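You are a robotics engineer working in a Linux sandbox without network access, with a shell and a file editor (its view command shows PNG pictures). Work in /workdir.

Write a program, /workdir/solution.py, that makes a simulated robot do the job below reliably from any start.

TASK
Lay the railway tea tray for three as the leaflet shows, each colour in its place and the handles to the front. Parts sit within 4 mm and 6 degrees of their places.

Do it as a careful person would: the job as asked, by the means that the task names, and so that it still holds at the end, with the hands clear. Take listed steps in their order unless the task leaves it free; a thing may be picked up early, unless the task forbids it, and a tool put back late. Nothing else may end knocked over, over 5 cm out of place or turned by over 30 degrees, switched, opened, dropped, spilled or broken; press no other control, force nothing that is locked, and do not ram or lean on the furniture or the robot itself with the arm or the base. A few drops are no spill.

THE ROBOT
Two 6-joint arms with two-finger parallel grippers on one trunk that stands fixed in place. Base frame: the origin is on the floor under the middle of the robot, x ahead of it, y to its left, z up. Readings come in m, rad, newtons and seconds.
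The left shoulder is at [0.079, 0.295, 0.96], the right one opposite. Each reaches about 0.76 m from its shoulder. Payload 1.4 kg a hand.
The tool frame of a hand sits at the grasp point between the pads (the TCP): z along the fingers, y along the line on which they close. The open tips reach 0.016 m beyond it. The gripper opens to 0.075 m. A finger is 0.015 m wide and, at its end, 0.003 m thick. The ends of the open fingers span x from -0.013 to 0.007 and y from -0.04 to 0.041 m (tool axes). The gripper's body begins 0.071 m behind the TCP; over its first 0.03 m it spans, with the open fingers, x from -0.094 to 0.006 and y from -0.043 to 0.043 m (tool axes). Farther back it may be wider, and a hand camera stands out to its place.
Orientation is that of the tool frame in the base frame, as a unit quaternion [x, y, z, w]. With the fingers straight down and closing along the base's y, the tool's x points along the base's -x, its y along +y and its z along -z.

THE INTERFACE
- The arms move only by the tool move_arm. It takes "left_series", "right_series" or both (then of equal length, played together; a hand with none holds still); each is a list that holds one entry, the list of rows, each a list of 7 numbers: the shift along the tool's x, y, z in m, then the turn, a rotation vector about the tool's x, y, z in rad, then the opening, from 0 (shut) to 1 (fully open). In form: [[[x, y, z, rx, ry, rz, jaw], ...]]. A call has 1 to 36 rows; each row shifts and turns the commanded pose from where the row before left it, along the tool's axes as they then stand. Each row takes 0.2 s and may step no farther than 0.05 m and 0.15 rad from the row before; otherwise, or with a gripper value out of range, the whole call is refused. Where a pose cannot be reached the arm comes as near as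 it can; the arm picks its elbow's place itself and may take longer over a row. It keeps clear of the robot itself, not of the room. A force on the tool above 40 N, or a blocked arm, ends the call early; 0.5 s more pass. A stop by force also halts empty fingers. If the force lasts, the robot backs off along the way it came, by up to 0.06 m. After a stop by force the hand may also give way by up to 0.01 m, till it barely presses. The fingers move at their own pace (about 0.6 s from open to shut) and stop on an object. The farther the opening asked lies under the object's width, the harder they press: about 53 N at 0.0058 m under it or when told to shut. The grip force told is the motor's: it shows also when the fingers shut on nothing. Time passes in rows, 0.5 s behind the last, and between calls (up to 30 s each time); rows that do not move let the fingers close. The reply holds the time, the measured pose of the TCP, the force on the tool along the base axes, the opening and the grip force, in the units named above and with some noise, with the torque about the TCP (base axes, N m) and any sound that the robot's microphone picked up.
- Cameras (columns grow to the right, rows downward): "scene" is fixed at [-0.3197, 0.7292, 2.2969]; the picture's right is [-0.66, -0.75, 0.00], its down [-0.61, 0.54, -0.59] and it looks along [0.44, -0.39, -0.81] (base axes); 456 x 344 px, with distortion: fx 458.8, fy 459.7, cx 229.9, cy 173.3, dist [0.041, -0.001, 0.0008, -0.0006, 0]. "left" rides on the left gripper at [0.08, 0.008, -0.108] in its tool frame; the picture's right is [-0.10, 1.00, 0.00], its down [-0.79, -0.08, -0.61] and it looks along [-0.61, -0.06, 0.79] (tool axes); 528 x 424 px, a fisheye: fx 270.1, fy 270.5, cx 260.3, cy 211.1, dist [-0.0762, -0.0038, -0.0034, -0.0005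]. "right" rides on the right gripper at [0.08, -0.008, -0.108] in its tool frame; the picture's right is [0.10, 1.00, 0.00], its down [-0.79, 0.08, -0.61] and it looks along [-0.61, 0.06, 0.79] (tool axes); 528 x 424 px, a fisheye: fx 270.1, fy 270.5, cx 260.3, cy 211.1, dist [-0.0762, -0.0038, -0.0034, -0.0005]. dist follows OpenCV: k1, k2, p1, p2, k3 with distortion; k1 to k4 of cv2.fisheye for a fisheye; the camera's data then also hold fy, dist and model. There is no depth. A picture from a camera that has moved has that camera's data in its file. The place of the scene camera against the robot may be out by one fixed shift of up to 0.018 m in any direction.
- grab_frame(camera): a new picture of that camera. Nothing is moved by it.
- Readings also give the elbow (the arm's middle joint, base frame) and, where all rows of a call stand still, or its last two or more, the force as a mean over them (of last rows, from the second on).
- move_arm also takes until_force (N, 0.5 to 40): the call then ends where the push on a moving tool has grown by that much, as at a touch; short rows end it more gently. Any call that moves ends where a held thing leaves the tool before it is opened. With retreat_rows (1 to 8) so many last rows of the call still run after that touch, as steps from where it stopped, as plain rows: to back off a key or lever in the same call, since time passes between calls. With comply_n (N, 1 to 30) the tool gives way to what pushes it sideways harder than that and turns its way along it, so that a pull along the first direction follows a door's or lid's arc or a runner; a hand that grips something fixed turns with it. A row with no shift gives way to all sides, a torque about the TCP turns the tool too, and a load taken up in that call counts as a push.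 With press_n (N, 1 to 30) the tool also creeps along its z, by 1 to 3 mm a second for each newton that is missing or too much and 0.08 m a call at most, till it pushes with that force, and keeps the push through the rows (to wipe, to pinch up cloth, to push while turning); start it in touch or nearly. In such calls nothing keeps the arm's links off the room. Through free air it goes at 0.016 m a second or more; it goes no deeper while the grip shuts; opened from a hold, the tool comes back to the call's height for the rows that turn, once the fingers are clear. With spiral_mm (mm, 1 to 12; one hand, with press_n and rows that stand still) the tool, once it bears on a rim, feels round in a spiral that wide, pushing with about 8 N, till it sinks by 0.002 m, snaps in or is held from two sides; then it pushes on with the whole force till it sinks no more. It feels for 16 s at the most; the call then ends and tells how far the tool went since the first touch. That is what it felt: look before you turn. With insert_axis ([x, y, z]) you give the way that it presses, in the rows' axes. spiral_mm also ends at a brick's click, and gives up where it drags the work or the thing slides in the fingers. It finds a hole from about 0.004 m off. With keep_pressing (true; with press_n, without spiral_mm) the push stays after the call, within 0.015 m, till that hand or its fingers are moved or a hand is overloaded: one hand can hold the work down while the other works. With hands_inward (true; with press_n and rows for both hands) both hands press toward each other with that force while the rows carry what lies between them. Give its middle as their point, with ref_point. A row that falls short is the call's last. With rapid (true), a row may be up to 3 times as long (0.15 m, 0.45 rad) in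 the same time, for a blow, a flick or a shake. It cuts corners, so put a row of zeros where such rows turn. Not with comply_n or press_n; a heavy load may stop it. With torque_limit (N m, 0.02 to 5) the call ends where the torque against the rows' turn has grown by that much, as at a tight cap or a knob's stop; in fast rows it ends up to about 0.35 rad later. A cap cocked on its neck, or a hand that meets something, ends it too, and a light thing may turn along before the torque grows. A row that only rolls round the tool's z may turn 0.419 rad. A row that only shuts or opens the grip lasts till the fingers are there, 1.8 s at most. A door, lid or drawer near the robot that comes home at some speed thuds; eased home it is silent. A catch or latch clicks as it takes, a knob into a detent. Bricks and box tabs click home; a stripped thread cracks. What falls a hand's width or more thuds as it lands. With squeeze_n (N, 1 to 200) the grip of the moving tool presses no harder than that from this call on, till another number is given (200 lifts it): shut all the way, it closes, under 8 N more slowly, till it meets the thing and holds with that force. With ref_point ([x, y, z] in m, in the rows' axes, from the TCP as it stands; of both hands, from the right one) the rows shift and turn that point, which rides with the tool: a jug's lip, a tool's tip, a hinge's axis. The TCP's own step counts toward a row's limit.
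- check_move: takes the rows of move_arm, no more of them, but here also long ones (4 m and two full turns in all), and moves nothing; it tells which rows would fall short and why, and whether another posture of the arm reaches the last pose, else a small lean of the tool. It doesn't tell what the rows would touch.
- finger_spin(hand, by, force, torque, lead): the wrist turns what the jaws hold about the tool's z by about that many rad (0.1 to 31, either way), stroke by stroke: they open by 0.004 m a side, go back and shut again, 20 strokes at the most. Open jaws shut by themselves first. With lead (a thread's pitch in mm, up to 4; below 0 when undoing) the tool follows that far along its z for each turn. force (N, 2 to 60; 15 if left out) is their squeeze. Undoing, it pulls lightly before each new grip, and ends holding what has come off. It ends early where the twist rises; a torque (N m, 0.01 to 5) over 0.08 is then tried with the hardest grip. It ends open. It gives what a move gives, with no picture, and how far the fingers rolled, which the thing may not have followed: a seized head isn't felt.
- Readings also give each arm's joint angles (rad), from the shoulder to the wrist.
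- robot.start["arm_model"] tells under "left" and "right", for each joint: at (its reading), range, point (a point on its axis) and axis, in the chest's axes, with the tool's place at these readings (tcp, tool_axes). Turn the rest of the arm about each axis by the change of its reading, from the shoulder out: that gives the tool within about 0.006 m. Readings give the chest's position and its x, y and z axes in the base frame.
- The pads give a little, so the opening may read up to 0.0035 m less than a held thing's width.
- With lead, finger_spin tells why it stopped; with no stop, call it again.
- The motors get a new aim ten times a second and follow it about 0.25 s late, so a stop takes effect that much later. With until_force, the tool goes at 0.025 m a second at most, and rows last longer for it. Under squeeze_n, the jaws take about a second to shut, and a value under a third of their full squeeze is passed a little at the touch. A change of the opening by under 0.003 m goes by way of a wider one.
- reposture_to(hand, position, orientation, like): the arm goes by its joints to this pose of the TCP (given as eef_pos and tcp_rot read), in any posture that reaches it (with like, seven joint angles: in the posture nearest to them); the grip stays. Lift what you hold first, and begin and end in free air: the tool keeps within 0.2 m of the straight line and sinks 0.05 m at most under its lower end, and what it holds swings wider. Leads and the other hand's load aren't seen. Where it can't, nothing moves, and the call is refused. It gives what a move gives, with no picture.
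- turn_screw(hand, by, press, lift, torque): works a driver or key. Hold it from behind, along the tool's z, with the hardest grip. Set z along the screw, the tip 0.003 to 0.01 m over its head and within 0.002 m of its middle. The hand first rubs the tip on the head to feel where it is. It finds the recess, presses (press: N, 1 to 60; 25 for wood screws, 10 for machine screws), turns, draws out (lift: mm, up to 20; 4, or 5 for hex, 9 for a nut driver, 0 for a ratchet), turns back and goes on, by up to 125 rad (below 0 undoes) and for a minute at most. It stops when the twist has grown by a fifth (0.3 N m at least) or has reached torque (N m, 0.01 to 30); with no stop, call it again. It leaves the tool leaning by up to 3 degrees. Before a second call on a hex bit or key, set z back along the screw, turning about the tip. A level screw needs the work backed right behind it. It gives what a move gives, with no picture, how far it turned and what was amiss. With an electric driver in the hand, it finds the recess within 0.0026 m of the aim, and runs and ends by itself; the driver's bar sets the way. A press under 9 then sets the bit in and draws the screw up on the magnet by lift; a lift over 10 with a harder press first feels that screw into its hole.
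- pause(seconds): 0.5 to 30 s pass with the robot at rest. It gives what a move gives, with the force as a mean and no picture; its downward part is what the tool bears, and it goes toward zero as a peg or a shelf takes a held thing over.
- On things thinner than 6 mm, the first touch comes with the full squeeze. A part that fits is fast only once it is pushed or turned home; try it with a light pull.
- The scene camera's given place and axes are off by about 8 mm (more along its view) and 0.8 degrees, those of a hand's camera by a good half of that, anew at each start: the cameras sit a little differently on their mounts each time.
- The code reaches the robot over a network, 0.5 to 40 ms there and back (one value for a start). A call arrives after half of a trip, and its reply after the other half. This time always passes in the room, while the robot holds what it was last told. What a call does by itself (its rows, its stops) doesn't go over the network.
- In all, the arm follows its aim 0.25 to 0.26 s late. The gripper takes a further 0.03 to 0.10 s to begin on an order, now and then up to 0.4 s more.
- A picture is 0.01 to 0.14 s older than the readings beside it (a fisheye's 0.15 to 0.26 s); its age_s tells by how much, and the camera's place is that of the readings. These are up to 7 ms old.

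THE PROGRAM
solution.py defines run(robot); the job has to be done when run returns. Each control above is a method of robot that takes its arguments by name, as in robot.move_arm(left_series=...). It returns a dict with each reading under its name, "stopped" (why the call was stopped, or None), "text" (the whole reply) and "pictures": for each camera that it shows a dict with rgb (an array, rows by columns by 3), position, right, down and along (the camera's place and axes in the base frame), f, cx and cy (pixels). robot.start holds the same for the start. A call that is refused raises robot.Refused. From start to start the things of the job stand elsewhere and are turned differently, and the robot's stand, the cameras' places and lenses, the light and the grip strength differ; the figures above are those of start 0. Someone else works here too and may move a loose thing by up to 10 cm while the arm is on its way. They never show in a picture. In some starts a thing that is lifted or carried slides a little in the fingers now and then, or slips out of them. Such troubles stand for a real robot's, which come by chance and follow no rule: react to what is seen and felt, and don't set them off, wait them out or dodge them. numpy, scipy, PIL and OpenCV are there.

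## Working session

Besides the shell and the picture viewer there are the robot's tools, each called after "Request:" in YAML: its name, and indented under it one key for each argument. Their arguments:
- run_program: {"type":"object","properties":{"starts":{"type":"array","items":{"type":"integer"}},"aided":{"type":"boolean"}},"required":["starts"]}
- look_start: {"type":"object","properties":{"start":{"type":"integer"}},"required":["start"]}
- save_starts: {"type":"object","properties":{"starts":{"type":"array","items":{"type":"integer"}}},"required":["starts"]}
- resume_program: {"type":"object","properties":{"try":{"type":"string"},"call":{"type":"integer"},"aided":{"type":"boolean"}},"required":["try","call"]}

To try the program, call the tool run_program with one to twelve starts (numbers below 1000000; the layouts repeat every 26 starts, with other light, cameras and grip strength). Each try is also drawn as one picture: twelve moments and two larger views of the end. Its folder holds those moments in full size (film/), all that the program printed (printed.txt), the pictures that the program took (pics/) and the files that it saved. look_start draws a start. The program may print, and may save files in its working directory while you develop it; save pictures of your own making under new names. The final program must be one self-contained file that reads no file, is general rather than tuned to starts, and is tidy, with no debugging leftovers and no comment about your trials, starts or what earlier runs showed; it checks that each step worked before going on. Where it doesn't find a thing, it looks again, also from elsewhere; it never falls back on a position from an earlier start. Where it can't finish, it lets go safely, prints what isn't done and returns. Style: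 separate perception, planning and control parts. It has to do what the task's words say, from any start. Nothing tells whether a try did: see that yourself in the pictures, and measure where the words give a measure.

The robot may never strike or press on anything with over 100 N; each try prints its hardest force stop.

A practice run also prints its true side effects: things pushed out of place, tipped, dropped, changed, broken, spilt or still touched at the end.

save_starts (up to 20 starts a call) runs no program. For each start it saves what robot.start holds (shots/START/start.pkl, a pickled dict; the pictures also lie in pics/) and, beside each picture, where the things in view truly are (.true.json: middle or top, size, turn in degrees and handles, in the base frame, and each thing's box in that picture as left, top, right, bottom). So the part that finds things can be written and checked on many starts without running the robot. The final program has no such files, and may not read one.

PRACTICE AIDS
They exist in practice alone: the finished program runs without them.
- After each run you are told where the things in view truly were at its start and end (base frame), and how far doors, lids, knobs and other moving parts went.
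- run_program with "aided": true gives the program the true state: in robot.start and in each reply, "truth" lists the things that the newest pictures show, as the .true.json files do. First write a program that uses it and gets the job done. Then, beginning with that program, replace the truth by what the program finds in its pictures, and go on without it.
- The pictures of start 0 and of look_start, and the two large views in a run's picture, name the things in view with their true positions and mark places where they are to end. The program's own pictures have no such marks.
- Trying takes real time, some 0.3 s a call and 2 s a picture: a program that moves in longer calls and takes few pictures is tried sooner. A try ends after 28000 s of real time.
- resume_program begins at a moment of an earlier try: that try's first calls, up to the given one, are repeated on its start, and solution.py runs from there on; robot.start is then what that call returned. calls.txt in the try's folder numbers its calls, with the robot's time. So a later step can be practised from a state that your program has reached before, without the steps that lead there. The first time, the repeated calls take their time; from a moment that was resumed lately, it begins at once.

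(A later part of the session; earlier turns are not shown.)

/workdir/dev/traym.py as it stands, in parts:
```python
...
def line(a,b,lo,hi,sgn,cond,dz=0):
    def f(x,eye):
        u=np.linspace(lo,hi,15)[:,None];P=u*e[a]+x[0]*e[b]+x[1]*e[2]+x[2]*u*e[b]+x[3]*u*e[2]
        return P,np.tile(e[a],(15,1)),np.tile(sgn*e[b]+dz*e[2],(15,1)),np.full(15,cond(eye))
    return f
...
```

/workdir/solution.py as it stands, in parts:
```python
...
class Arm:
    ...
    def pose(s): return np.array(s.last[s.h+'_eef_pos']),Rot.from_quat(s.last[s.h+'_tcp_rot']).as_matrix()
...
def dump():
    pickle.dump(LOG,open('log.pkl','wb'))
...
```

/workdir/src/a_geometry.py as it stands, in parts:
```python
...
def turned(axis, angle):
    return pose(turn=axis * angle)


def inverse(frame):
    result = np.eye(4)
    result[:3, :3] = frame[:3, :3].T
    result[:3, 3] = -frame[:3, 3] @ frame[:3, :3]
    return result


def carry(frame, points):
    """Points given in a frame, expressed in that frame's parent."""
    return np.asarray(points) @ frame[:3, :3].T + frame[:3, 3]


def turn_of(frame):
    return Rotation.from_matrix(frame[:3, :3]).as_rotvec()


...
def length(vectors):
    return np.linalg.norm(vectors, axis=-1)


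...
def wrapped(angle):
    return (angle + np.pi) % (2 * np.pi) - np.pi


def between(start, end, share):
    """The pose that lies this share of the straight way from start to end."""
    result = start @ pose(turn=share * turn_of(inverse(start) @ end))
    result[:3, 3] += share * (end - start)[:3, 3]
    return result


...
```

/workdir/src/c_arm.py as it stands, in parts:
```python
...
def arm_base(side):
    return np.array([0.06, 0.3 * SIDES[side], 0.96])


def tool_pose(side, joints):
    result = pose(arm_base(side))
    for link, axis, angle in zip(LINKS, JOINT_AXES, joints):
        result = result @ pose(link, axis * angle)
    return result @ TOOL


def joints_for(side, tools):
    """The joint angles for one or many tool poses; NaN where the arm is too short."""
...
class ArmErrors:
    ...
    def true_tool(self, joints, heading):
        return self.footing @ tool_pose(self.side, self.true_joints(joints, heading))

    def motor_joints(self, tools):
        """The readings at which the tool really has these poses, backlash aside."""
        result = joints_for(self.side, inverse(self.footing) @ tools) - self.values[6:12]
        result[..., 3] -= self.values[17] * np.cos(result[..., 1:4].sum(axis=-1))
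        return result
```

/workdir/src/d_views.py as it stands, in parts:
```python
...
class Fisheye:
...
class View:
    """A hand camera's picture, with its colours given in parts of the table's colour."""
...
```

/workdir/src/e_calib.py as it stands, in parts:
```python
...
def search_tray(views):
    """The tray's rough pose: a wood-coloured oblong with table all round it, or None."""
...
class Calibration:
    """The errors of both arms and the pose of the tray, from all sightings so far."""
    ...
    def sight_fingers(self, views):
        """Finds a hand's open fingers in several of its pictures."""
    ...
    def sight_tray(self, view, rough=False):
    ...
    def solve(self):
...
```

```bash
cd /workdir/src; cat > m_control.py <<'E'
# ---------------------------------------------------------------------------
# Control: moving one hand to true poses despite soft, sticking joints
# ---------------------------------------------------------------------------

class Setback(Exception):
    """A step did not go as planned."""


class Hand:
    # How far a joint trails its command when it turns up, and when it turns down.
    LAG_UP = np.array([0.003, 0.0105, 0.0065, 0.0055, 0.006, 0.0055])
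    LAG_DOWN = np.array([-0.0045, -0.02, -0.007, -0.007, -0.004, -0.0065])
    ROW_SHIFT, ROW_TURN, MOST_ROWS = 0.045, 0.14, 36

    def __init__(self, robot, side, calibration):
        self.robot, self.side, self.calibration = robot, side, calibration
        self.lens = Fisheye(robot.start["pictures"][side])
        self.joints, self.heading = None, np.zeros(6)
        self.read(robot.start)
        self.command = self.joints.copy()
        self.aim = self.tool
        self.jaw = 1.0

    @property
    def errors(self):
        return self.calibration.errors[self.side]

    @property
    def tool(self):
        """Where the tool really is."""
        return self.errors.true_tool(self.joints, self.heading)

    def read(self, reply):
        self.position = np.array(reply[f"{self.side}_eef_pos"])
        self.opening = reply[f"{self.side}_opening"]
        self.force = np.array(reply.get(f"{self.side}_mean force", reply[f"{self.side}_wrist_force"]))
        joints = joints_for(self.side, pose(self.position, Rotation.from_quat(reply[f"{self.side}_tcp_rot"]).as_rotvec()))
        if np.isnan(joints).any():
            angles = np.delete(reply[f"{self.side}_joint angles"], 2) - np.array([0, 0, 1, 0, 1, 0]) * np.pi / 2
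            joints = angles * np.where([1, 0, 0, 0, 1, 1], SIDES[self.side] * np.array([-1, 1, 1, 1, 1, -1]), 1)
        if self.joints is not None:
            self.heading = np.clip(self.heading + (joints - self.joints) / np.maximum(BACKLASH, 0.002), -1, 1)
        self.joints = joints

    def look(self):
        picture = self.robot.grab_frame(camera=self.side)["pictures"][self.side]
        read = pose(self.position)
        axes = np.stack([picture["right"], picture["down"], picture["along"]], axis=1)
        read[:3, :3] = axes @ self.errors.designed_mount[:3, :3].T
        joints = joints_for(self.side, read)
        joints = self.joints if np.isnan(joints).any() else joints
        return View(picture["rgb"], self.lens, self.errors, joints, self.heading, self.opening)

    def send(self, commands, rest=1, **options):
        """Runs through these joint commands, then stands still for some rows."""
        rows, last = [], tool_pose(self.side, self.command)
        for command in commands:
            goal = tool_pose(self.side, command)
            whole = inverse(last) @ goal
            count = int(max(length(whole[:3, 3]) / self.ROW_SHIFT, length(turn_of(whole)) / self.ROW_TURN)) + 1
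            for stop in [between(last, goal, (index + 1) / count) for index in range(count)]:
                step, last = inverse(last) @ stop, stop
                rows.append([*step[:3, 3].tolist(), *turn_of(step).tolist(), self.jaw])
            self.command = command
        rows += [[0.0] * 6 + [self.jaw]] * rest
        for first in range(0, len(rows), self.MOST_ROWS):
            reply = self.robot.move_arm(**{f"{self.side}_series": [rows[first:first + self.MOST_ROWS]]}, **options)
            self.read(reply)
            trouble = reply["stopped"] or ("out of reach" if "out of reach" in reply["text"] else None)
            if trouble:
                self.command, self.aim = self.joints.copy(), self.tool
                raise Setback(f"the {self.side} arm stopped: {trouble}")

    def follow(self, tools, **options):
        """Moves through true tool poses, leading each joint by the lag it will have."""
        path = self.errors.motor_joints(np.array(tools))
        if not within_range(path, 0).all():
            raise Setback(f"a pose is out of the {self.side} arm's reach")
        commands, lag, heading = [], self.command - self.joints, self.heading
        last = self.joints - BACKLASH * heading
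        for joints in path:
            change, last = joints - last, joints
            share = np.clip(np.abs(change) / 0.003, 0, 1)
            needed = np.where(change > 0, np.maximum(lag, self.LAG_UP), np.minimum(lag, self.LAG_DOWN))
            lag = lag + share * (needed - lag)
            heading = heading + share * (np.sign(change) - heading)
            commands.append(joints + BACKLASH * heading + lag)
        self.aim = tools[-1]
        self.send(commands, **options)

    def glide(self, goal, step=0.02, **options):
        """Moves along a straight line."""
        self.follow(straight_path(self.aim, goal, step), **options)

    def miss(self, point):
        """How far a point of the tool frame is from where it is meant to be."""
        return carry(self.tool, point) - carry(self.aim, point)

    def settle(self, point=(0, 0, 0), level=0.0007, height=0.0015, tries=8):
        """Works off what friction left of the last move."""
        for _ in range(tries):
            miss = self.miss(point)
            if length(miss[:2]) < level and abs(miss[2]) < height:
                return True
            self.follow([self.aim])
        return False

    def grip(self, opening, **options):
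        self.jaw = float(np.clip(opening / FULL_OPENING, 0, 1))
        self.send([], rest=3, **options)


E
cat > k_plan.py <<'E'
# ---------------------------------------------------------------------------
# Planning
# ---------------------------------------------------------------------------

def hand_pose(position, facing, lean):
    """Fingers down and closing level, the camera behind them, leaned forward by lean."""
    return pose(position, Z * facing) @ turned(Y, np.pi - lean)


def bearing(side, position):
    offset = np.asarray(position) - arm_base(side)
    return np.arctan2(offset[..., 1], offset[..., 0])


def within_range(joints, margin):
    return ((joints > JOINT_LOW + margin) & (joints < JOINT_HIGH - margin)).all(axis=-1)


def straight_path(start, goal, step):
    whole = inverse(start) @ goal
    count = int(max(length(whole[:3, 3]) / step, length(turn_of(whole)) / 0.1)) + 1
    return [between(start, goal, (index + 1) / count) for index in range(count)]


def swing_path(side, start, goal):
    """A way round the arm's base on which what the hand holds stays upright."""
    ends = []
    for tool in (start, goal):
        swing, facing = bearing(side, tool[:3, 3]), np.arctan2(-tool[0, 1], tool[1, 1])
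        ends.append(([length((tool[:3, 3] - arm_base(side))[:2]), tool[2, 3], swing, wrapped(facing - swing)],
                     inverse(pose(tool[:3, 3], Z * facing)) @ tool))
    (first, first_lean), (last, last_lean) = ends
    change = np.subtract(last, first)
    way = length(change[:3] * [1, 1, max(first[0], last[0])])
    turn = np.hypot(change[2] + change[3], length(turn_of(inverse(first_lean) @ last_lean)))
    count = int(1.3 * max(way / 0.04, turn / 0.13)) + 2
    path = []
    for time in np.linspace(0, 1, count + 1)[1:]:
        share = time - 0.3 * np.sin(2 * np.pi * time) / (2 * np.pi)
        radius, height, swing, twist = first + share * change
        position = [*(arm_base(side)[:2] + radius * np.array([np.cos(swing), np.sin(swing)])), height]
        path.append(pose(position, Z * (swing + twist)) @ between(first_lean, last_lean, share))
    return path


def polar_pose(side, radius, swing, height, twist, lean):
    """A hand pose about the arm's base; swing and twist, in degrees, count outward."""
    swing, twist = np.array([swing, twist]) * DEG * SIDES[side]
    x, y = arm_base(side)[:2] + radius * np.array([np.cos(swing), np.sin(swing)])
    return hand_pose((x, y, height), swing + twist, lean * DEG)


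E
cd ..; cat > dev/rec.py <<'E'


# ---- development recorder ----
import pickle as _pk, time as _time
_REC=[];_ST={'t':0,'n':0}
def log(*a): print('[%6.1f #%d v%d]'%(_ST['t'],_ST['n'],len(_REC)),*a,file=open('log.txt','a'))
np.set_printoptions(precision=1,suppress=True,linewidth=200)
class _Robot:
    def __init__(s,r): s.r=r;s.start=r.start;s.Refused=r.Refused;s.truth=r.start.get('truth')
    def __getattr__(s,n):
        def f(**k):
            r=getattr(s.r,n)(**k);s.last=r;_ST['n']+=1;_ST['t']=r.get('time_s',_ST['t']);s.truth=r.get('truth',s.truth)
            x=[l for l in r['text'].split('\n') if not l.startswith(('left_','right_','chest','time_s','taken','left joints allow','right joints allow'))]
            if x or r['stopped']: log('REPLY',r['stopped'],x)
            return r
        return f
_look=Hand.look
def _look2(self):
    v=_look(self);v.number=len(_REC)
    _REC.append(dict(side=self.side,rgb=cv2.imencode('.png',self.robot.last['pictures'][self.side]['rgb'])[1],joints=v.joints,heading=v.heading,opening=v.opening,errors=self.errors.values,tray=self.calibration.tray,truth=self.robot.last.get('truth'),tag=_ST.get('tag'),t=_ST['t']))
    return v
Hand.look=_look2
_run=run
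def run(robot):
    try: _run(_Robot(robot))
    finally: _pk.dump(_REC,open('rec.pkl','wb'))
E
cat > dev/x1.py <<'E'
def run(robot):
    cal=Calibration();H={s:Hand(robot,s,cal) for s in SIDES}
    def travel(h,g): h.follow(swing_path(h.side,h.aim,g),rest=2)
    V={s:[] for s in SIDES}
    for s,h in H.items(): travel(h,polar_pose(s,.27,25,1.02,0,10))
    for s,h in H.items():
        for a in((.27,25,1.02,0,10),(.25,-15,1.02,0,0),(.3,-60,1.02,0,10),(.36,-30,1.02,0,30),(.42,-5,1.02,0,35),(.42,25,1.02,-10,30)):
            travel(h,polar_pose(s,*a));V[s].append(h.look())
        log(cal.sight_fingers(V[s]))
    cal.tray=search_tray(V['left']+V['right'])
    log([cal.sight_tray(v,True) for s in SIDES for v in V[s]]);cal.solve()
    for s,h in H.items():
        b=bearing(s,cal.tray[:3,3])/DEG*SIDES[s];r=min(length((cal.tray[:3,3]-arm_base(s))[:2]),.52)
        for a in((r-.04,b+15,.93,-55,20),(r,b,.92,0,30),(r-.06,b-15,.93,55,15)):
            travel(h,polar_pose(s,*a));log(cal.sight_tray(h.look()))
        travel(h,polar_pose(s,.27,25,1.0,0,10))
    cal.solve()
    for s in SIDES: log(cal.errors[s].values*1e3)
    T0=robot.start['truth'];tr=[t for t in T0 if t['name']=='well tray'][0]
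    G=cal.tray@pose(-np.array([*tr['centre'][:2],.74]))
    for i,hz,width in((0,.045,.058),(9,.04,.056),(7,.08,.054),(8,.06,.058),(10,.027,.012)):
        t=T0[i];p=carry(G,[*t['centre'][:2],.74]);s='left' if p[1]>0 else 'right';o='right' if p[1]>0 else 'left';h=H[s];_ST['tag']=t['name']
        face=bearing(s,p)
        if i==0: face+=wrapped(2*(t['yaw']*DEG-face))/2*.6
        g=hand_pose(p+Z*hz,face,20*DEG);up=pose(Z*.11)
        travel(h,up@g);h.look()
        h.glide(pose(Z*.05)@g);log('miss',h.miss((0,0,0))*1e3);h.look()
        h.glide(g,.012)
        for k in range(4): log('miss',h.miss((0,0,0))*1e3,h.force);h.follow([h.aim])
        h.look();h.grip(0,squeeze_n=20);log(t['name'],'open',h.opening*1e3,h.miss((0,0,0))*1e3,h.force);h.look()
        h.glide(up@g);h.look();sg=SIDES[s]
        show=hand_pose([.4,.04*sg,1.0],-sg*60*DEG,20*DEG)
        travel(h,show);h.look()
        c=show[:3,3]-Z*(hz-t['size'][2]/2)
        for lean,dz,az in((62,.0,50),(75,-.03,50),(62,.0,25)):
            f=np.array([np.cos(az*DEG),sg*np.sin(az*DEG),0])
            travel(H[o],hand_pose(c-f*.075+Z*(dz-.005),sg*az*DEG,lean*DEG));H[o].look()
        H[o].glide(pose(-f*.08)@H[o].aim);travel(H[o],polar_pose(o,.3,25,1.0,0,20))
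        travel(h,up@g);h.glide(pose(Z*.01)@g);h.settle()
        for k in range(7): h.glide(pose(-Z*.003)@h.aim);log('down',(h.tool[:3,3]-g[:3,3])*1e3,h.force)
        h.glide(g);h.grip(.075);h.look();h.glide(up@g);h.look();travel(h,polar_pose(s,.3,25,1.0,0,20))
E
cat src/*.py dev/x1.py dev/rec.py > solution.py
```

```text
(no output)
```

Request:
run_program:
  starts: [7]
  aided: true

```text
start 7: the program ran to its end; ended at 343 s after 255 calls; force stops 0; side effects: none; picture: runs/008_start7/film.png
truly, at the start (base frame, m): silver glass holder middle [0.354, -0.161, 0.768], turned -9.0 degrees; tea glass middle [0.366, 0.034, 0.786], turned 64.0 degrees; green tea infuser middle [0.567, 0.472, 0.773], turned -45.0 degrees; brass glass holder middle [0.399, 0.301, 0.768], turned -97.0 degrees; tea glass middle [0.642, 0.339, 0.786], turned -33.0 degrees; black tea infuser middle [0.752, -0.397, 0.773], turned -166.0 degrees; copper glass holder middle [0.332, -0.279, 0.768], turned -169.0 degrees; tea glass middle [0.478, -0.241, 0.786], turned 61.0 degrees; red tea infuser middle [0.433, 0.451, 0.773], turned 145.0 degrees; sugar pot middle [0.426, -0.336, 0.766], turned -56.0 degrees; sugar pot lid middle [0.42, 0.195, 0.756], turned -6.0 degrees; well tray middle [0.52, 0.0, 0.753], turned -90.0 degrees
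truly, at the end (base frame, m): silver glass holder middle [0.349, -0.148, 0.768], turned -25.0 degrees; tea glass middle [0.366, 0.034, 0.786], turned 64.0 degrees; green tea infuser middle [0.567, 0.472, 0.773], turned -45.0 degrees; brass glass holder middle [0.399, 0.301, 0.768], turned -97.0 degrees; tea glass middle [0.642, 0.339, 0.786], turned -33.0 degrees; black tea infuser middle [0.752, -0.397, 0.773], turned -166.0 degrees; copper glass holder middle [0.332, -0.279, 0.768], turned -169.0 degrees; tea glass middle [0.473, -0.241, 0.786], turned 63.0 degrees; red tea infuser middle [0.431, 0.449, 0.773], turned 148.0 degrees; sugar pot middle [0.423, -0.335, 0.766], turned -56.0 degrees; sugar pot lid middle [0.423, 0.18, 0.756], turned -5.0 degrees
```

```bash
cd /workdir && ls -la . src dev runs && cat src/a_geometry.py src/b_things.py src/c_arm.py
```

```text
.:
total 76
drwxr-xr-x  9 agent agent  4096 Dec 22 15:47 .
drwxr-xr-x 22 root  root   4096 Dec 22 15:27 ..
drwxr-xr-x  2 agent agent  4096 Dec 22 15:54 dev
drwxr-xr-x  2 agent agent  4096 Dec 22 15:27 pics
drwxr-xr-x 13 agent agent  4096 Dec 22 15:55 runs
drwxr-xr-x 28 agent agent  4096 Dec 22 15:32 shots
-rw-r--r--  1 agent agent 33951 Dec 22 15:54 solution.py
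drwxr-xr-x  2 agent agent  4096 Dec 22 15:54 src
drwxr-xr-x  3 agent agent  4096 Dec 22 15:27 start0
drwxr-xr-x  2 agent agent  4096 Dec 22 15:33 view

dev:
total 295908
drwxr-xr-x 2 agent agent      4096 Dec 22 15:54 .
drwxr-xr-x 9 agent agent      4096 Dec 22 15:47 ..
-rw-r--r-- 1 agent agent      3828 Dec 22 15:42 ba.py
-rw-r--r-- 1 agent agent      3018 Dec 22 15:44 base0.py
-rw-r--r-- 1 agent agent      1693 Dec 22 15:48 cal005.pkl
-rw-r--r-- 1 agent agent 151435404 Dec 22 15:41 cal1.pkl
-rw-r--r-- 1 agent agent      2170 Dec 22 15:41 cal1.py
-rw-r--r-- 1 agent agent 151466761 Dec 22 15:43 cal1b.pkl
-rw-r--r-- 1 agent agent      2104 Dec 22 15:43 cal2.py
-rw-r--r-- 1 agent agent      1964 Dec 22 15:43 cal3.py
-rw-r--r-- 1 agent agent       795 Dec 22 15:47 chk.py
-rw-r--r-- 1 agent agent      1363 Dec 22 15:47 chk2.py
-rw-r--r-- 1 agent agent       817 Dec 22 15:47 chk3.py
-rw-r--r-- 1 agent agent      1905 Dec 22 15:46 fing.py
-rw-r--r-- 1 agent agent       772 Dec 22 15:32 kin0.py
-rw-r--r-- 1 agent agent      1105 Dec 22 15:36 leaf.py
-rw-r--r-- 1 agent agent      1763 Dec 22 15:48 lib.py
-rw-r--r-- 1 agent agent       657 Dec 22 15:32 mont.py
-rw-r--r-- 1 agent agent      1269 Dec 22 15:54 rec.py
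-rw-r--r-- 1 agent agent       588 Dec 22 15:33 show.py
-rw-r--r-- 1 agent agent      1132 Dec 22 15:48 t1.py
-rw-r--r-- 1 agent agent      1672 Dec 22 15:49 t2.py
-rw-r--r-- 1 agent agent      1051 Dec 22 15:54 t3.py
-rw-r--r-- 1 agent agent      2392 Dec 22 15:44 traym.py
-rw-r--r-- 1 agent agent       565 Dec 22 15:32 truth.py
-rw-r--r-- 1 agent agent      2636 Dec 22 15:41 v0.py
-rw-r--r-- 1 agent agent      2577 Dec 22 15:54 x1.py

runs:
total 52
drwxr-xr-x 13 agent agent 4096 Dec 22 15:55 .
drwxr-xr-x  9 agent agent 4096 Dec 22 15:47 ..
drwxr-xr-x  3 agent agent 4096 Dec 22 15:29 002_start1
drwxr-xr-x  4 agent agent 4096 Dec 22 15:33 004_start1
drwxr-xr-x  4 agent agent 4096 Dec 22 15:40 005_start1
drwxr-xr-x  4 agent agent 4096 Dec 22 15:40 005_start15
drwxr-xr-x  4 agent agent 4096 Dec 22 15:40 005_start7
drwxr-xr-x  4 agent agent 4096 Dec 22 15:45 006_start1
drwxr-xr-x  4 agent agent 4096 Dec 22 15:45 006_start15
drwxr-xr-x  4 agent agent 4096 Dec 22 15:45 006_start7
drwxr-xr-x  4 agent agent 4096 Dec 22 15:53 007_start15
drwxr-xr-x  4 agent agent 4096 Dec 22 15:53 007_start7
drwxr-xr-x  4 agent agent 4096 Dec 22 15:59 008_start7

src:
total 56
drwxr-xr-x 2 agent agent 4096 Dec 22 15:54 .
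drwxr-xr-x 9 agent agent 4096 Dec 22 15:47 ..
-rw-r--r-- 1 agent agent 2404 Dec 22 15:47 a_geometry.py
-rw-r--r-- 1 agent agent  643 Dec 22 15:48 b_things.py
-rw-r--r-- 1 agent agent 4198 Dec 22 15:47 c_arm.py
-rw-r--r-- 1 agent agent 8676 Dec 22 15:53 d_views.py
-rw-r--r-- 1 agent agent 6357 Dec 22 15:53 e_calib.py
-rw-r--r-- 1 agent agent 2361 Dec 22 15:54 k_plan.py
-rw-r--r-- 1 agent agent 5466 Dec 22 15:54 m_control.py
"""Lays the railway tea tray as its leaflet shows.

The hand cameras are first calibrated on the tray and on their own fingers.
Each part is then found, gripped, measured in the hand and lowered into its
seat, and the result is checked in a picture before the next part is fetched.

Parts of the file: geometry, the things of the job, the arm, perception,
planning, control and the job itself. Lengths are in m and angles in rad.
"""
import itertools
from dataclasses import dataclass, field

import cv2
import numpy as np
from scipy.optimize import linear_sum_assignment
from scipy.spatial.transform import Rotation

# ---------------------------------------------------------------------------
# Geometry: poses are 4 x 4 matrices
# ---------------------------------------------------------------------------

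X, Y, Z = np.eye(3)
DEG = np.pi / 180


def pose(position=(0, 0, 0), turn=(0, 0, 0)):
    """The pose with this position and this rotation vector."""
    result = np.eye(4)
    result[:3, :3] = cv2.Rodrigues(np.array(turn, float))[0]
    result[:3, 3] = position
    return result


def turned(axis, angle):
    return pose(turn=axis * angle)


def inverse(frame):
    result = np.eye(4)
    result[:3, :3] = frame[:3, :3].T
    result[:3, 3] = -frame[:3, 3] @ frame[:3, :3]
    return result


def carry(frame, points):
    """Points given in a frame, expressed in that frame's parent."""
    return np.asarray(points) @ frame[:3, :3].T + frame[:3, 3]


def turn_of(frame):
    return Rotation.from_matrix(frame[:3, :3]).as_rotvec()


def yaw_of(frame):
    return np.arctan2(frame[1, 0] - frame[0, 1], frame[0, 0] + frame[1, 1])


def tilt_of(frame):
    return np.arccos(np.clip(frame[2, 2], -1, 1))


def length(vectors):
    return np.linalg.norm(vectors, axis=-1)


def unit(vectors):
    return vectors / (length(vectors)[..., None] + 1e-12)


def wrapped(angle):
    return (angle + np.pi) % (2 * np.pi) - np.pi


def between(start, end, share):
    """The pose that lies this share of the straight way from start to end."""
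    result = start @ pose(turn=share * turn_of(inverse(start) @ end))
    result[:3, 3] += share * (end - start)[:3, 3]
    return result


def spokes(count):
    """Level unit vectors, evenly spread over a full turn."""
    angles = np.linspace(0, 2 * np.pi, count, endpoint=False)
    return np.stack([np.cos(angles), np.sin(angles), 0 * angles], axis=1)


# ---------------------------------------------------------------------------
# The things of the job. A thing's frame lies in the middle of its foot, z up.
# ---------------------------------------------------------------------------

TABLE_Z = 0.74
TABLE_BOUNDS = np.array([[-0.23, -0.66], [0.51, 0.66]])  # about the tray

TRAY_HALF = np.array([0.098, 0.1453])
TRAY_TOP, TRAY_BOTTOM, DECK = 0.0243, 0.0025, 0.017
LABEL = np.array([[0.042, 0.0197, 0.018], [0.068, 0.11, 0.018]])
WELL_RADIUS = 0.029
WELLS = {"left well": (-0.026, 0.092), "middle well": (-0.026, 0.0),
         "right well": (-0.026, -0.092), "back well": (0.052, -0.046)}


# ---------------------------------------------------------------------------
# The arm: kinematics, and how the real arm departs from them
# ---------------------------------------------------------------------------

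SIDES = {"left": 1, "right": -1}
UPPER_ARM = 0.264
FOREARM = np.array([0.245, 0, 0.06])
STRAIGHT_ELBOW = -np.arctan2(FOREARM[0], FOREARM[2])
WRIST = 0.074
SHOULDER = 0.02
LINKS = [(0, 0, 0), SHOULDER * X, UPPER_ARM * Z, FOREARM, WRIST * X, (0, 0, 0)]
JOINT_AXES = [Z, Y, Y, Y, Z, X]
JOINT_LOW = np.array([-2.58, -1.535, -1.535, -1.535, -1.535, -2.059])
JOINT_HIGH = np.array([2.58, 2.059, 1.483, 1.535, 1.535, 2.059])
TOOL = pose((0.1663, 0, -0.044), Y * np.pi / 2)
FULL_OPENING = 0.075
BACKLASH = np.array([0.0027, 0.0005, 0, 0.0002, 0.001, 0.001])


def arm_base(side):
    return np.array([0.06, 0.3 * SIDES[side], 0.96])


def tool_pose(side, joints):
    result = pose(arm_base(side))
    for link, axis, angle in zip(LINKS, JOINT_AXES, joints):
        result = result @ pose(link, axis * angle)
    return result @ TOOL


def joints_for(side, tools):
    """The joint angles for one or many tool poses; NaN where the arm is too short."""
    hand = tools @ inverse(TOOL)
    x, y, z = np.moveaxis(hand[..., :3, 3] - arm_base(side), -1, 0)
    swing = np.arctan2(y, x)
    cos, sin = np.cos(swing)[..., None], np.sin(swing)[..., None]
    ahead = cos * hand[..., 0, :3] + sin * hand[..., 1, :3]
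    aside = cos * hand[..., 1, :3] - sin * hand[..., 0, :3]
    pitch = np.arctan2(-hand[..., 2, 0], ahead[..., 0])
    yaw = np.arcsin(np.clip(aside[..., 0], -1, 1))
    roll = np.arctan2(-aside[..., 2], aside[..., 1])
    out = np.hypot(x, y) - SHOULDER - WRIST * np.cos(pitch)
    up = z + WRIST * np.sin(pitch)
    fore = length(FOREARM)
    stretch = (out ** 2 + up ** 2 - UPPER_ARM ** 2 - fore ** 2) / (2 * UPPER_ARM * fore)
    bend = np.arccos(np.where(np.abs(stretch) <= 1, stretch, np.nan))
    lift = np.arctan2(out, up) - np.arctan2(fore * np.sin(bend), UPPER_ARM + fore * stretch)
    elbow = bend + STRAIGHT_ELBOW
    return np.stack([swing, lift, elbow, pitch - lift - elbow, yaw, roll], axis=-1)


def camera_mount(side):
    """The hand camera's pose in the tool frame, as designed."""
    position = np.array([0.0798, 0.0077 * SIDES[side], -0.1078])
    along = unit(np.array([-0.6094, -0.0598 * SIDES[side], 0.7906]))
    right = unit(np.cross(along, Z))
    mount = pose(position)
    mount[:3, :3] = np.stack([right, np.cross(along, right), along], axis=1)
    return mount


class ArmErrors:
    """Turns what the motors read into where the tool and its camera really are.

    The values are the shift and turn of the camera on its mount, an offset for
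    each joint, the shift and lean of the arm's base, and the sag of the wrist.
    """
    USUAL = np.array([0] * 12 + [0, 0, -0.004, 0, -0.02, 0.012])
    SPREAD = np.array([0.006] * 3 + [0.012] * 3 + [0.008, 0.015, 0.015, 0.045, 0.03, 0.02]
                      + [0.01] * 3 + [0.004, 0.008, 0.004])

    def __init__(self, side, values=USUAL):
        self.side = side
        self.values = np.array(values, float)
        shift, turn = self.values[:3], self.values[3:6]
        self.designed_mount = camera_mount(side)
        self.mount = pose(turn=turn) @ self.designed_mount
        self.mount[:3, 3] = self.designed_mount[:3, 3] + shift
        base = arm_base(side)
        self.footing = pose(base + self.values[12:15], [*self.values[15:17], 0]) @ pose(-base)

    def true_joints(self, joints, heading):
        """The angles of the links; heading tells which way each motor last turned."""
        result = joints + self.values[6:12] - BACKLASH * heading
        result[3] += self.values[17] * np.cos(joints[1:4].sum())
        return result

    def true_tool(self, joints, heading):
        return self.footing @ tool_pose(self.side, self.true_joints(joints, heading))

    def motor_joints(self, tools):
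        """The readings at which the tool really has these poses, backlash aside."""
        result = joints_for(self.side, inverse(self.footing) @ tools) - self.values[6:12]
        result[..., 3] -= self.values[17] * np.cos(result[..., 1:4].sum(axis=-1))
        return result
```

```bash
cd /workdir && cat src/d_views.py src/e_calib.py
```

```text
# ---------------------------------------------------------------------------
# Perception: pictures, and fitting the outline of a known thing to them
# ---------------------------------------------------------------------------

# Corners of a finger in the tool frame, y counted outward from its pad.
FINGER = np.array([(-54.8, 1, -52.1), (-4.4, 0, 15.3), (5.5, 0, 13.2), (6.3, 2.6, 12.4), (6.9, 7.3, -15.3),
                   (5.3, 25.4, -54.2), (7, 25, -72), (-70, 25, -75), (-70, 0, -75)]) / 1000
BRIGHTER = np.array([0.3, 0.5, 0.2])
REDDER = np.array([1.0, 0, -1.0])


def sample(image, pixels):
    """The image's values at these (column, row) places; zero outside it."""
    places = np.nan_to_num(pixels, nan=-9).reshape(-1, 2).astype(np.float32)
    count = len(places)
    grid = np.pad(places, ((0, 256 - count % 256), (0, 0))).reshape(-1, 256, 2)
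    values = cv2.remap(image, grid, None, cv2.INTER_LINEAR)
    return values.reshape(-1, *image.shape[2:])[:count].reshape(pixels.shape[:-1] + image.shape[2:])


class Fisheye:
    def __init__(self, picture):
        self.focal = np.array([picture["f"], picture["fy"]])
        self.centre = np.array([picture["cx"] + 0.5, picture["cy"] + 0.3])
        self.factors = [*picture["dist"][::-1], 1]
        rows, columns = picture["rgb"].shape[:2]
        flat = (np.dstack(np.meshgrid(range(columns), range(rows))) - self.centre) / self.focal
        angles = np.linspace(0, 1.4, 300)
        angle = np.interp(length(flat), self.bent(angles), angles)[..., None]
        self.rays = np.dstack([unit(flat) * np.sin(angle), np.cos(angle)]).astype(np.float32)
        self.lit = angle[..., 0] < 1.085

    def bent(self, angle):
        return angle * np.polyval(self.factors, angle * angle)

    def pixels(self, points):
        across = np.hypot(points[..., 0], points[..., 1]) + 1e-12
        scale = self.bent(np.minimum(np.arctan2(across, points[..., 2]), 1.4)) / across
        return points[..., :2] * scale[..., None] * self.focal + self.centre


class View:
    """A hand camera's picture, with its colours given in parts of the table's colour."""

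    def __init__(self, rgb, lens, errors, joints, heading, opening):
        self.lens, self.joints, self.heading, self.opening = lens, joints, heading, opening
        self.side = errors.side
        self.place(errors)
        smooth = cv2.GaussianBlur(rgb.astype(np.float32), (0, 0), 0.6)
        self.colour = smooth / self.table_colour(smooth)

    def place(self, errors):
        """Works out where the camera was, and which pixels the hand leaves clear."""
        self.tool = errors.true_tool(self.joints, self.heading)
        self.camera = self.tool @ errors.mount
        self.eye = self.camera[:3, 3]
        hand = np.zeros(self.lens.lit.shape, np.uint8)
        body = [np.array(list(itertools.product((-0.06, 0.007), (y - 0.013, y + 0.013), (-0.068, -0.16))))
                for y in (-0.039, -0.013, 0.013, 0.039)]
        for corners in (self.finger(1), self.finger(-1), *body):
            ridges = np.linspace(corners[:, None], corners[None], 5).reshape(-1, 3)
            pixels = self.pixels(carry(self.tool, ridges)).round().astype(np.int32)
            cv2.fillConvexPoly(hand, cv2.convexHull(pixels), 1)
        clear = (self.lens.lit & (hand == 0)).astype(np.float32)
        self.clear = cv2.erode(clear, np.ones((5, 5)), borderValue=0)

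    def finger(self, sign):
        return (FINGER + Y * self.opening / 2) * [1, sign, 1]

    def pixels(self, points):
        return self.lens.pixels(carry(inverse(self.camera), points))

    def table_colour(self, rgb):
        rays = self.lens.rays[::4, ::4] @ self.camera[:3, :3].T
        hits = self.eye + rays * (TABLE_Z - self.eye[2]) / np.minimum(rays[..., 2:], -1e-6)
        on_table = (np.abs(hits[..., :2] - [0.62, -0.05]) < [0.3, 0.6]).all(axis=-1)
        clear = self.clear[::4, ::4] > 0
        colours = rgb[::4, ::4][clear & on_table if (clear & on_table).sum() > 100 else clear]
        light = colours[:, 1] > 0.6 * np.percentile(colours[:, 1], 90)
        return np.maximum(np.median(colours[light], axis=0), 1) if light.any() else np.ones(3, "f4")


@dataclass
class Outline:
    """Points on a thing's edges, in the thing's frame."""
    points: np.ndarray
    along: np.ndarray  # the direction of the edge
    across: np.ndarray  # a direction that crosses it
    change: np.ndarray  # the mix of colours that rises that way; zeros if any change will do

    @staticmethod
    def of(pieces):
        pieces = [np.broadcast_arrays(*piece) for piece in pieces]
        return Outline(*(np.concatenate(column) for column in zip(*pieces)))


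@dataclass
class Fit:
    frame: np.ndarray
    information: np.ndarray  # what the edges tell of a shift and turn in the thing's frame
    matched: int  # outline points that lie on an edge
    shown: int  # outline points in view

    @property
    def share(self):
        return self.matched / max(self.shown, 1)


def straight_edge(start, end, across, change, spacing):
    count = max(2, int(length(end - start) / spacing))
    return np.linspace(start, end, count + 2)[1:-1], unit(end - start), across, change


def edge_strengths(view, pixels, normals, change, reach):
    """Steps along each normal, in pixels, and how strong an edge lies at each."""
    steps = np.arange(-reach - 1.5, reach + 1.6, 0.5)
    places = pixels[:, None] + normals[:, None] * steps[:, None]
    colour, clear = sample(view.colour, places), sample(view.clear, places) > 0.99
    rise = colour[:, 4:] - colour[:, :-4]
    brighter = rise.mean(axis=2, keepdims=True)
    any_change = np.hypot(brighter[..., 0], 1.5 * length(rise - brighter))
    strength = np.where(change.any(axis=1)[:, None], np.einsum("nsc,nc->ns", rise, change), any_change)
    return steps[2:-2], strength * clear[:, 4:] * clear[:, :-4]


def nearest_edges(view, pixels, normals, change, reach):
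    """How far along each normal the likeliest edge lies, and a weight for it."""
    steps, strength = edge_strengths(view, pixels, normals, change, reach)
    before, peak, after = strength[:, :-2], strength[:, 1:-1], strength[:, 2:]
    is_edge = (peak >= before) & (peak > after) & (peak > 0.018) & (before * after != 0)
    weight = is_edge * peak / (np.abs(peak) + 0.1)
    best = np.arange(len(pixels)), (weight / (1 + (steps[1:-1] / reach) ** 2)).argmax(axis=1)
    curve = np.minimum(before[best] - 2 * peak[best] + after[best], -1e-6)
    return steps[1:-1][best[1]] + np.clip((before[best] - after[best]) / curve, -1, 1) / 4, weight[best]


def outline_in(view, frame, outline):
    """An outline's pixels and normals, and how a small move of the thing shifts them."""
    points = carry(frame, outline.points)
    pixels = view.pixels(points)
    slopes = np.stack([view.pixels(points + 1e-5 * axis) - pixels for axis in frame[:3, :3].T], 2) / 1e-5
    normals = unit(np.einsum("nij,nj->ni", slopes, outline.along)[:, ::-1] * [1, -1])
    normals *= np.where(np.einsum("ni,nij,nj->n", normals, slopes, outline.across) < 0, -1, 1)[:, None]
    by_shift = np.einsum("ni,nij->nj", normals, slopes)
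    return pixels, normals, np.hstack([by_shift, np.cross(outline.points, by_shift)])


def fit_outline(views, outline_from, frame, freedom, reaches):
    """Moves a thing till its outline lies on the edges in the pictures.

    outline_from(view, frame) gives the outline. The columns of freedom are the
    moves (shift and turn) that are to be expected. Edges are sought within each
    of the reaches, in pixels, in turn.
    """
    moved = np.zeros(freedom.shape[1])
    for reach in reaches:
        found = []
        for view in views:
            outline = outline_from(view, frame)
            pixels, normals, slopes = outline_in(view, frame, outline)
            gaps, weights = nearest_edges(view, pixels, normals, outline.change, reach)
            shown = sample(view.clear, pixels) > 0.99
            found.append((slopes[shown], gaps[shown], weights[shown]))
        slopes, gaps, weights = (np.concatenate(column) for column in zip(*found))
        effect, misses = slopes @ freedom, gaps
        for width in np.geomspace(reach, max(0.6, reach / 5), 8):
            trust = weights / (1 + (misses / width) ** 2) ** 2 / width ** 2
            step = np.linalg.solve(effect.T * trust @ effect + np.eye(len(moved)),
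                                   effect.T @ (trust * gaps) - moved)
            misses = gaps - effect @ step
        moved += step
        frame = frame @ pose(*np.split(freedom @ step, 2))
    matched = np.count_nonzero((weights > 0) & (np.abs(misses) < 1))
    return Fit(frame, slopes.T * trust @ slopes, matched, len(gaps))


# ---------------------------------------------------------------------------
# Perception: the tray and the fingers, and calibrating the arms on them
# ---------------------------------------------------------------------------

def tray_outline(view, frame):
    eye = carry(inverse(frame), view.eye)
    pieces = []
    for axis, sign in itertools.product((0, 1), (1, -1)):
        out, along = sign * np.eye(3)[axis], np.eye(3)[1 - axis]
        beyond = eye @ out - TRAY_HALF[axis]
        if abs(beyond) > 0.01:
            middle = out * TRAY_HALF[axis] + Z * (TRAY_BOTTOM if beyond > 0 else TRAY_TOP)
            half = along * TRAY_HALF[1 - axis]
            pieces.append(straight_edge(middle - half, middle + half, out, BRIGHTER, 0.008))
        extent = (LABEL[1] - LABEL[0]) / 2
        middle, half = LABEL.mean(axis=0) + out * extent, along * extent
        pieces.append(straight_edge(middle - half, middle + half, -out, BRIGHTER, 0.006))
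    outward = spokes(32)
    for well in WELLS.values():
        rim = [*well, DECK] + outward * WELL_RADIUS
        facing = (unit(eye - rim) * outward).sum(axis=1)
        for arc, change in ((facing > 0.12, REDDER), (facing < -0.12, X)):
            pieces.append((rim[arc], np.cross(Z, outward[arc]), outward[arc], change))
    return Outline.of(pieces)


def finger_outline(view, _frame):
    pieces = []
    for sign in (1, -1):
        corners = view.finger(sign)
        for first, across, spacing in ((0, -sign * Y, 0.004), (2, Z, 0.001),
                                       (3, sign * Y, 0.002), (4, sign * Y, 0.004)):
            pieces.append(straight_edge(corners[first], corners[first + 1], across, BRIGHTER, spacing))
    return Outline.of(pieces)


def search_tray(views):
    """The tray's rough pose: a wood-coloured oblong with table all round it, or None."""
    cell = 0.005
    x, y = np.meshgrid(np.arange(0.1, 0.95, cell), np.arange(-0.65, 0.65, cell), indexing="ij")
    wood = np.zeros(x.shape, np.float32)
    for view in views:
        pixels = view.pixels(np.dstack([x, y, 0 * x + TABLE_Z + DECK]))
        red, green, _ = np.moveaxis(sample(view.colour, pixels), -1, 0)
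        wood += np.where((green < 0.55) & (red > 1.1 * green), 1, -1) * sample(view.clear, pixels)
    offsets = np.dstack([*np.meshgrid(*[np.arange(-42, 43) * cell] * 2, indexing="ij"), np.zeros((85, 85))])
    best, frame = 0.25, None
    for yaw in np.arange(-40, 41, 5) * DEG:
        outside = (np.abs(carry(turned(Z, -yaw), offsets)[..., :2]) - TRAY_HALF).max(axis=-1)
        pattern = (outside < 0) * 1.0 - ((outside > 0.008) & (outside < 0.035))
        score = cv2.filter2D(np.clip(wood, -1, 1), -1, pattern / np.abs(pattern).sum())
        at = np.unravel_index(score.argmax(), score.shape)
        if score[at] > best:
            best, frame = score[at], pose((x[at], y[at], TABLE_Z), Z * yaw)
    return frame


class Calibration:
    """The errors of both arms and the pose of the tray, from all sightings so far."""
    TRAY_NOISE = np.array([0.0005] * 3 + [0.0015] * 3)
    FINGER_NOISE = np.array([0.0003] * 3 + [0.003] * 3)

    def __init__(self):
        self.errors = {side: ArmErrors(side) for side in SIDES}
        self.tray = None
        self.tray_sightings = []
        self.finger_sightings = {}

    @staticmethod
    def whitener(fit, noise):
        covariance = np.linalg.inv(fit.information + np.eye(6)) + np.diag(noise ** 2)
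        return np.linalg.inv(np.linalg.cholesky(covariance))

    def sight_fingers(self, views):
        """Finds a hand's open fingers in several of its pictures."""
        first = views[0]
        for view in views:
            view.camera, view.clear = first.camera, view.lens.lit.astype(np.float32)
        fit = fit_outline(views, finger_outline, first.tool, np.diag([0.008] * 3 + [0.012] * 3),
                          (30, 20, 12, 6, 3, 2, 2))
        if fit.share > 0.25:
            self.finger_sightings[first.side] = (inverse(first.camera) @ fit.frame,
                                                 self.whitener(fit, self.FINGER_NOISE))
            self.solve()
        for view in views:
            view.place(self.errors[view.side])
        return fit.share > 0.25

    def sight_tray(self, view, rough=False):
        reaches = (30, 20, 12, 6, 3, 2, 2) if rough else (6, 3, 2, 2)
        fit = fit_outline([view], tray_outline, self.tray, np.diag([0.02] * 3 + [0.06] * 3), reaches)
        good = fit.matched > 80 and fit.share > 0.5
        if good:
            self.tray_sightings.append((view.side, view.joints, view.heading, inverse(view.camera) @ fit.frame,
                                        self.whitener(fit, self.TRAY_NOISE)))
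        return good

    def unpack(self, values):
        errors = {side: ArmErrors(side, part) for side, part in zip(SIDES, np.split(values[3:], 2))}
        return errors, pose((*values[:2], TABLE_Z), Z * values[2])

    def misfits(self, values):
        errors, tray = self.unpack(values)
        gaps = [(errors[side].mount @ seen, whitener) for side, (seen, whitener) in self.finger_sightings.items()]
        for side, joints, heading, seen, whitener in self.tray_sightings:
            camera = errors[side].true_tool(joints, heading) @ errors[side].mount
            gaps.append((inverse(tray) @ camera @ seen, whitener))
        return np.array([whitener @ np.r_[gap[:3, 3], turn_of(gap)] for gap, whitener in gaps])

    def solve(self):
        tray = np.eye(4) if self.tray is None else self.tray
        values = np.concatenate([tray[:2, 3], [yaw_of(tray)], *(self.errors[side].values for side in SIDES)])
        usual = np.r_[values[:3], ArmErrors.USUAL, ArmErrors.USUAL]
        spread = np.r_[0.1, 0.1, 0.3, ArmErrors.SPREAD, ArmErrors.SPREAD]
        for width in (1000, 20, 6):
            misfits = self.misfits(values)
            trust = np.repeat(1 / (1 + (length(misfits) / width) ** 2), 6)
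            effect = np.array([(self.misfits(values + step) - misfits).ravel() for step in np.diag(spread) * 1e-4]) / 1e-4
            values = values - spread * np.linalg.solve(effect * trust @ effect.T + np.eye(len(values)),
                                                       effect @ (trust * misfits.ravel()) + (values - usual) / spread)
        self.errors, tray = self.unpack(values)
        if self.tray is not None:
            self.tray = tray
```

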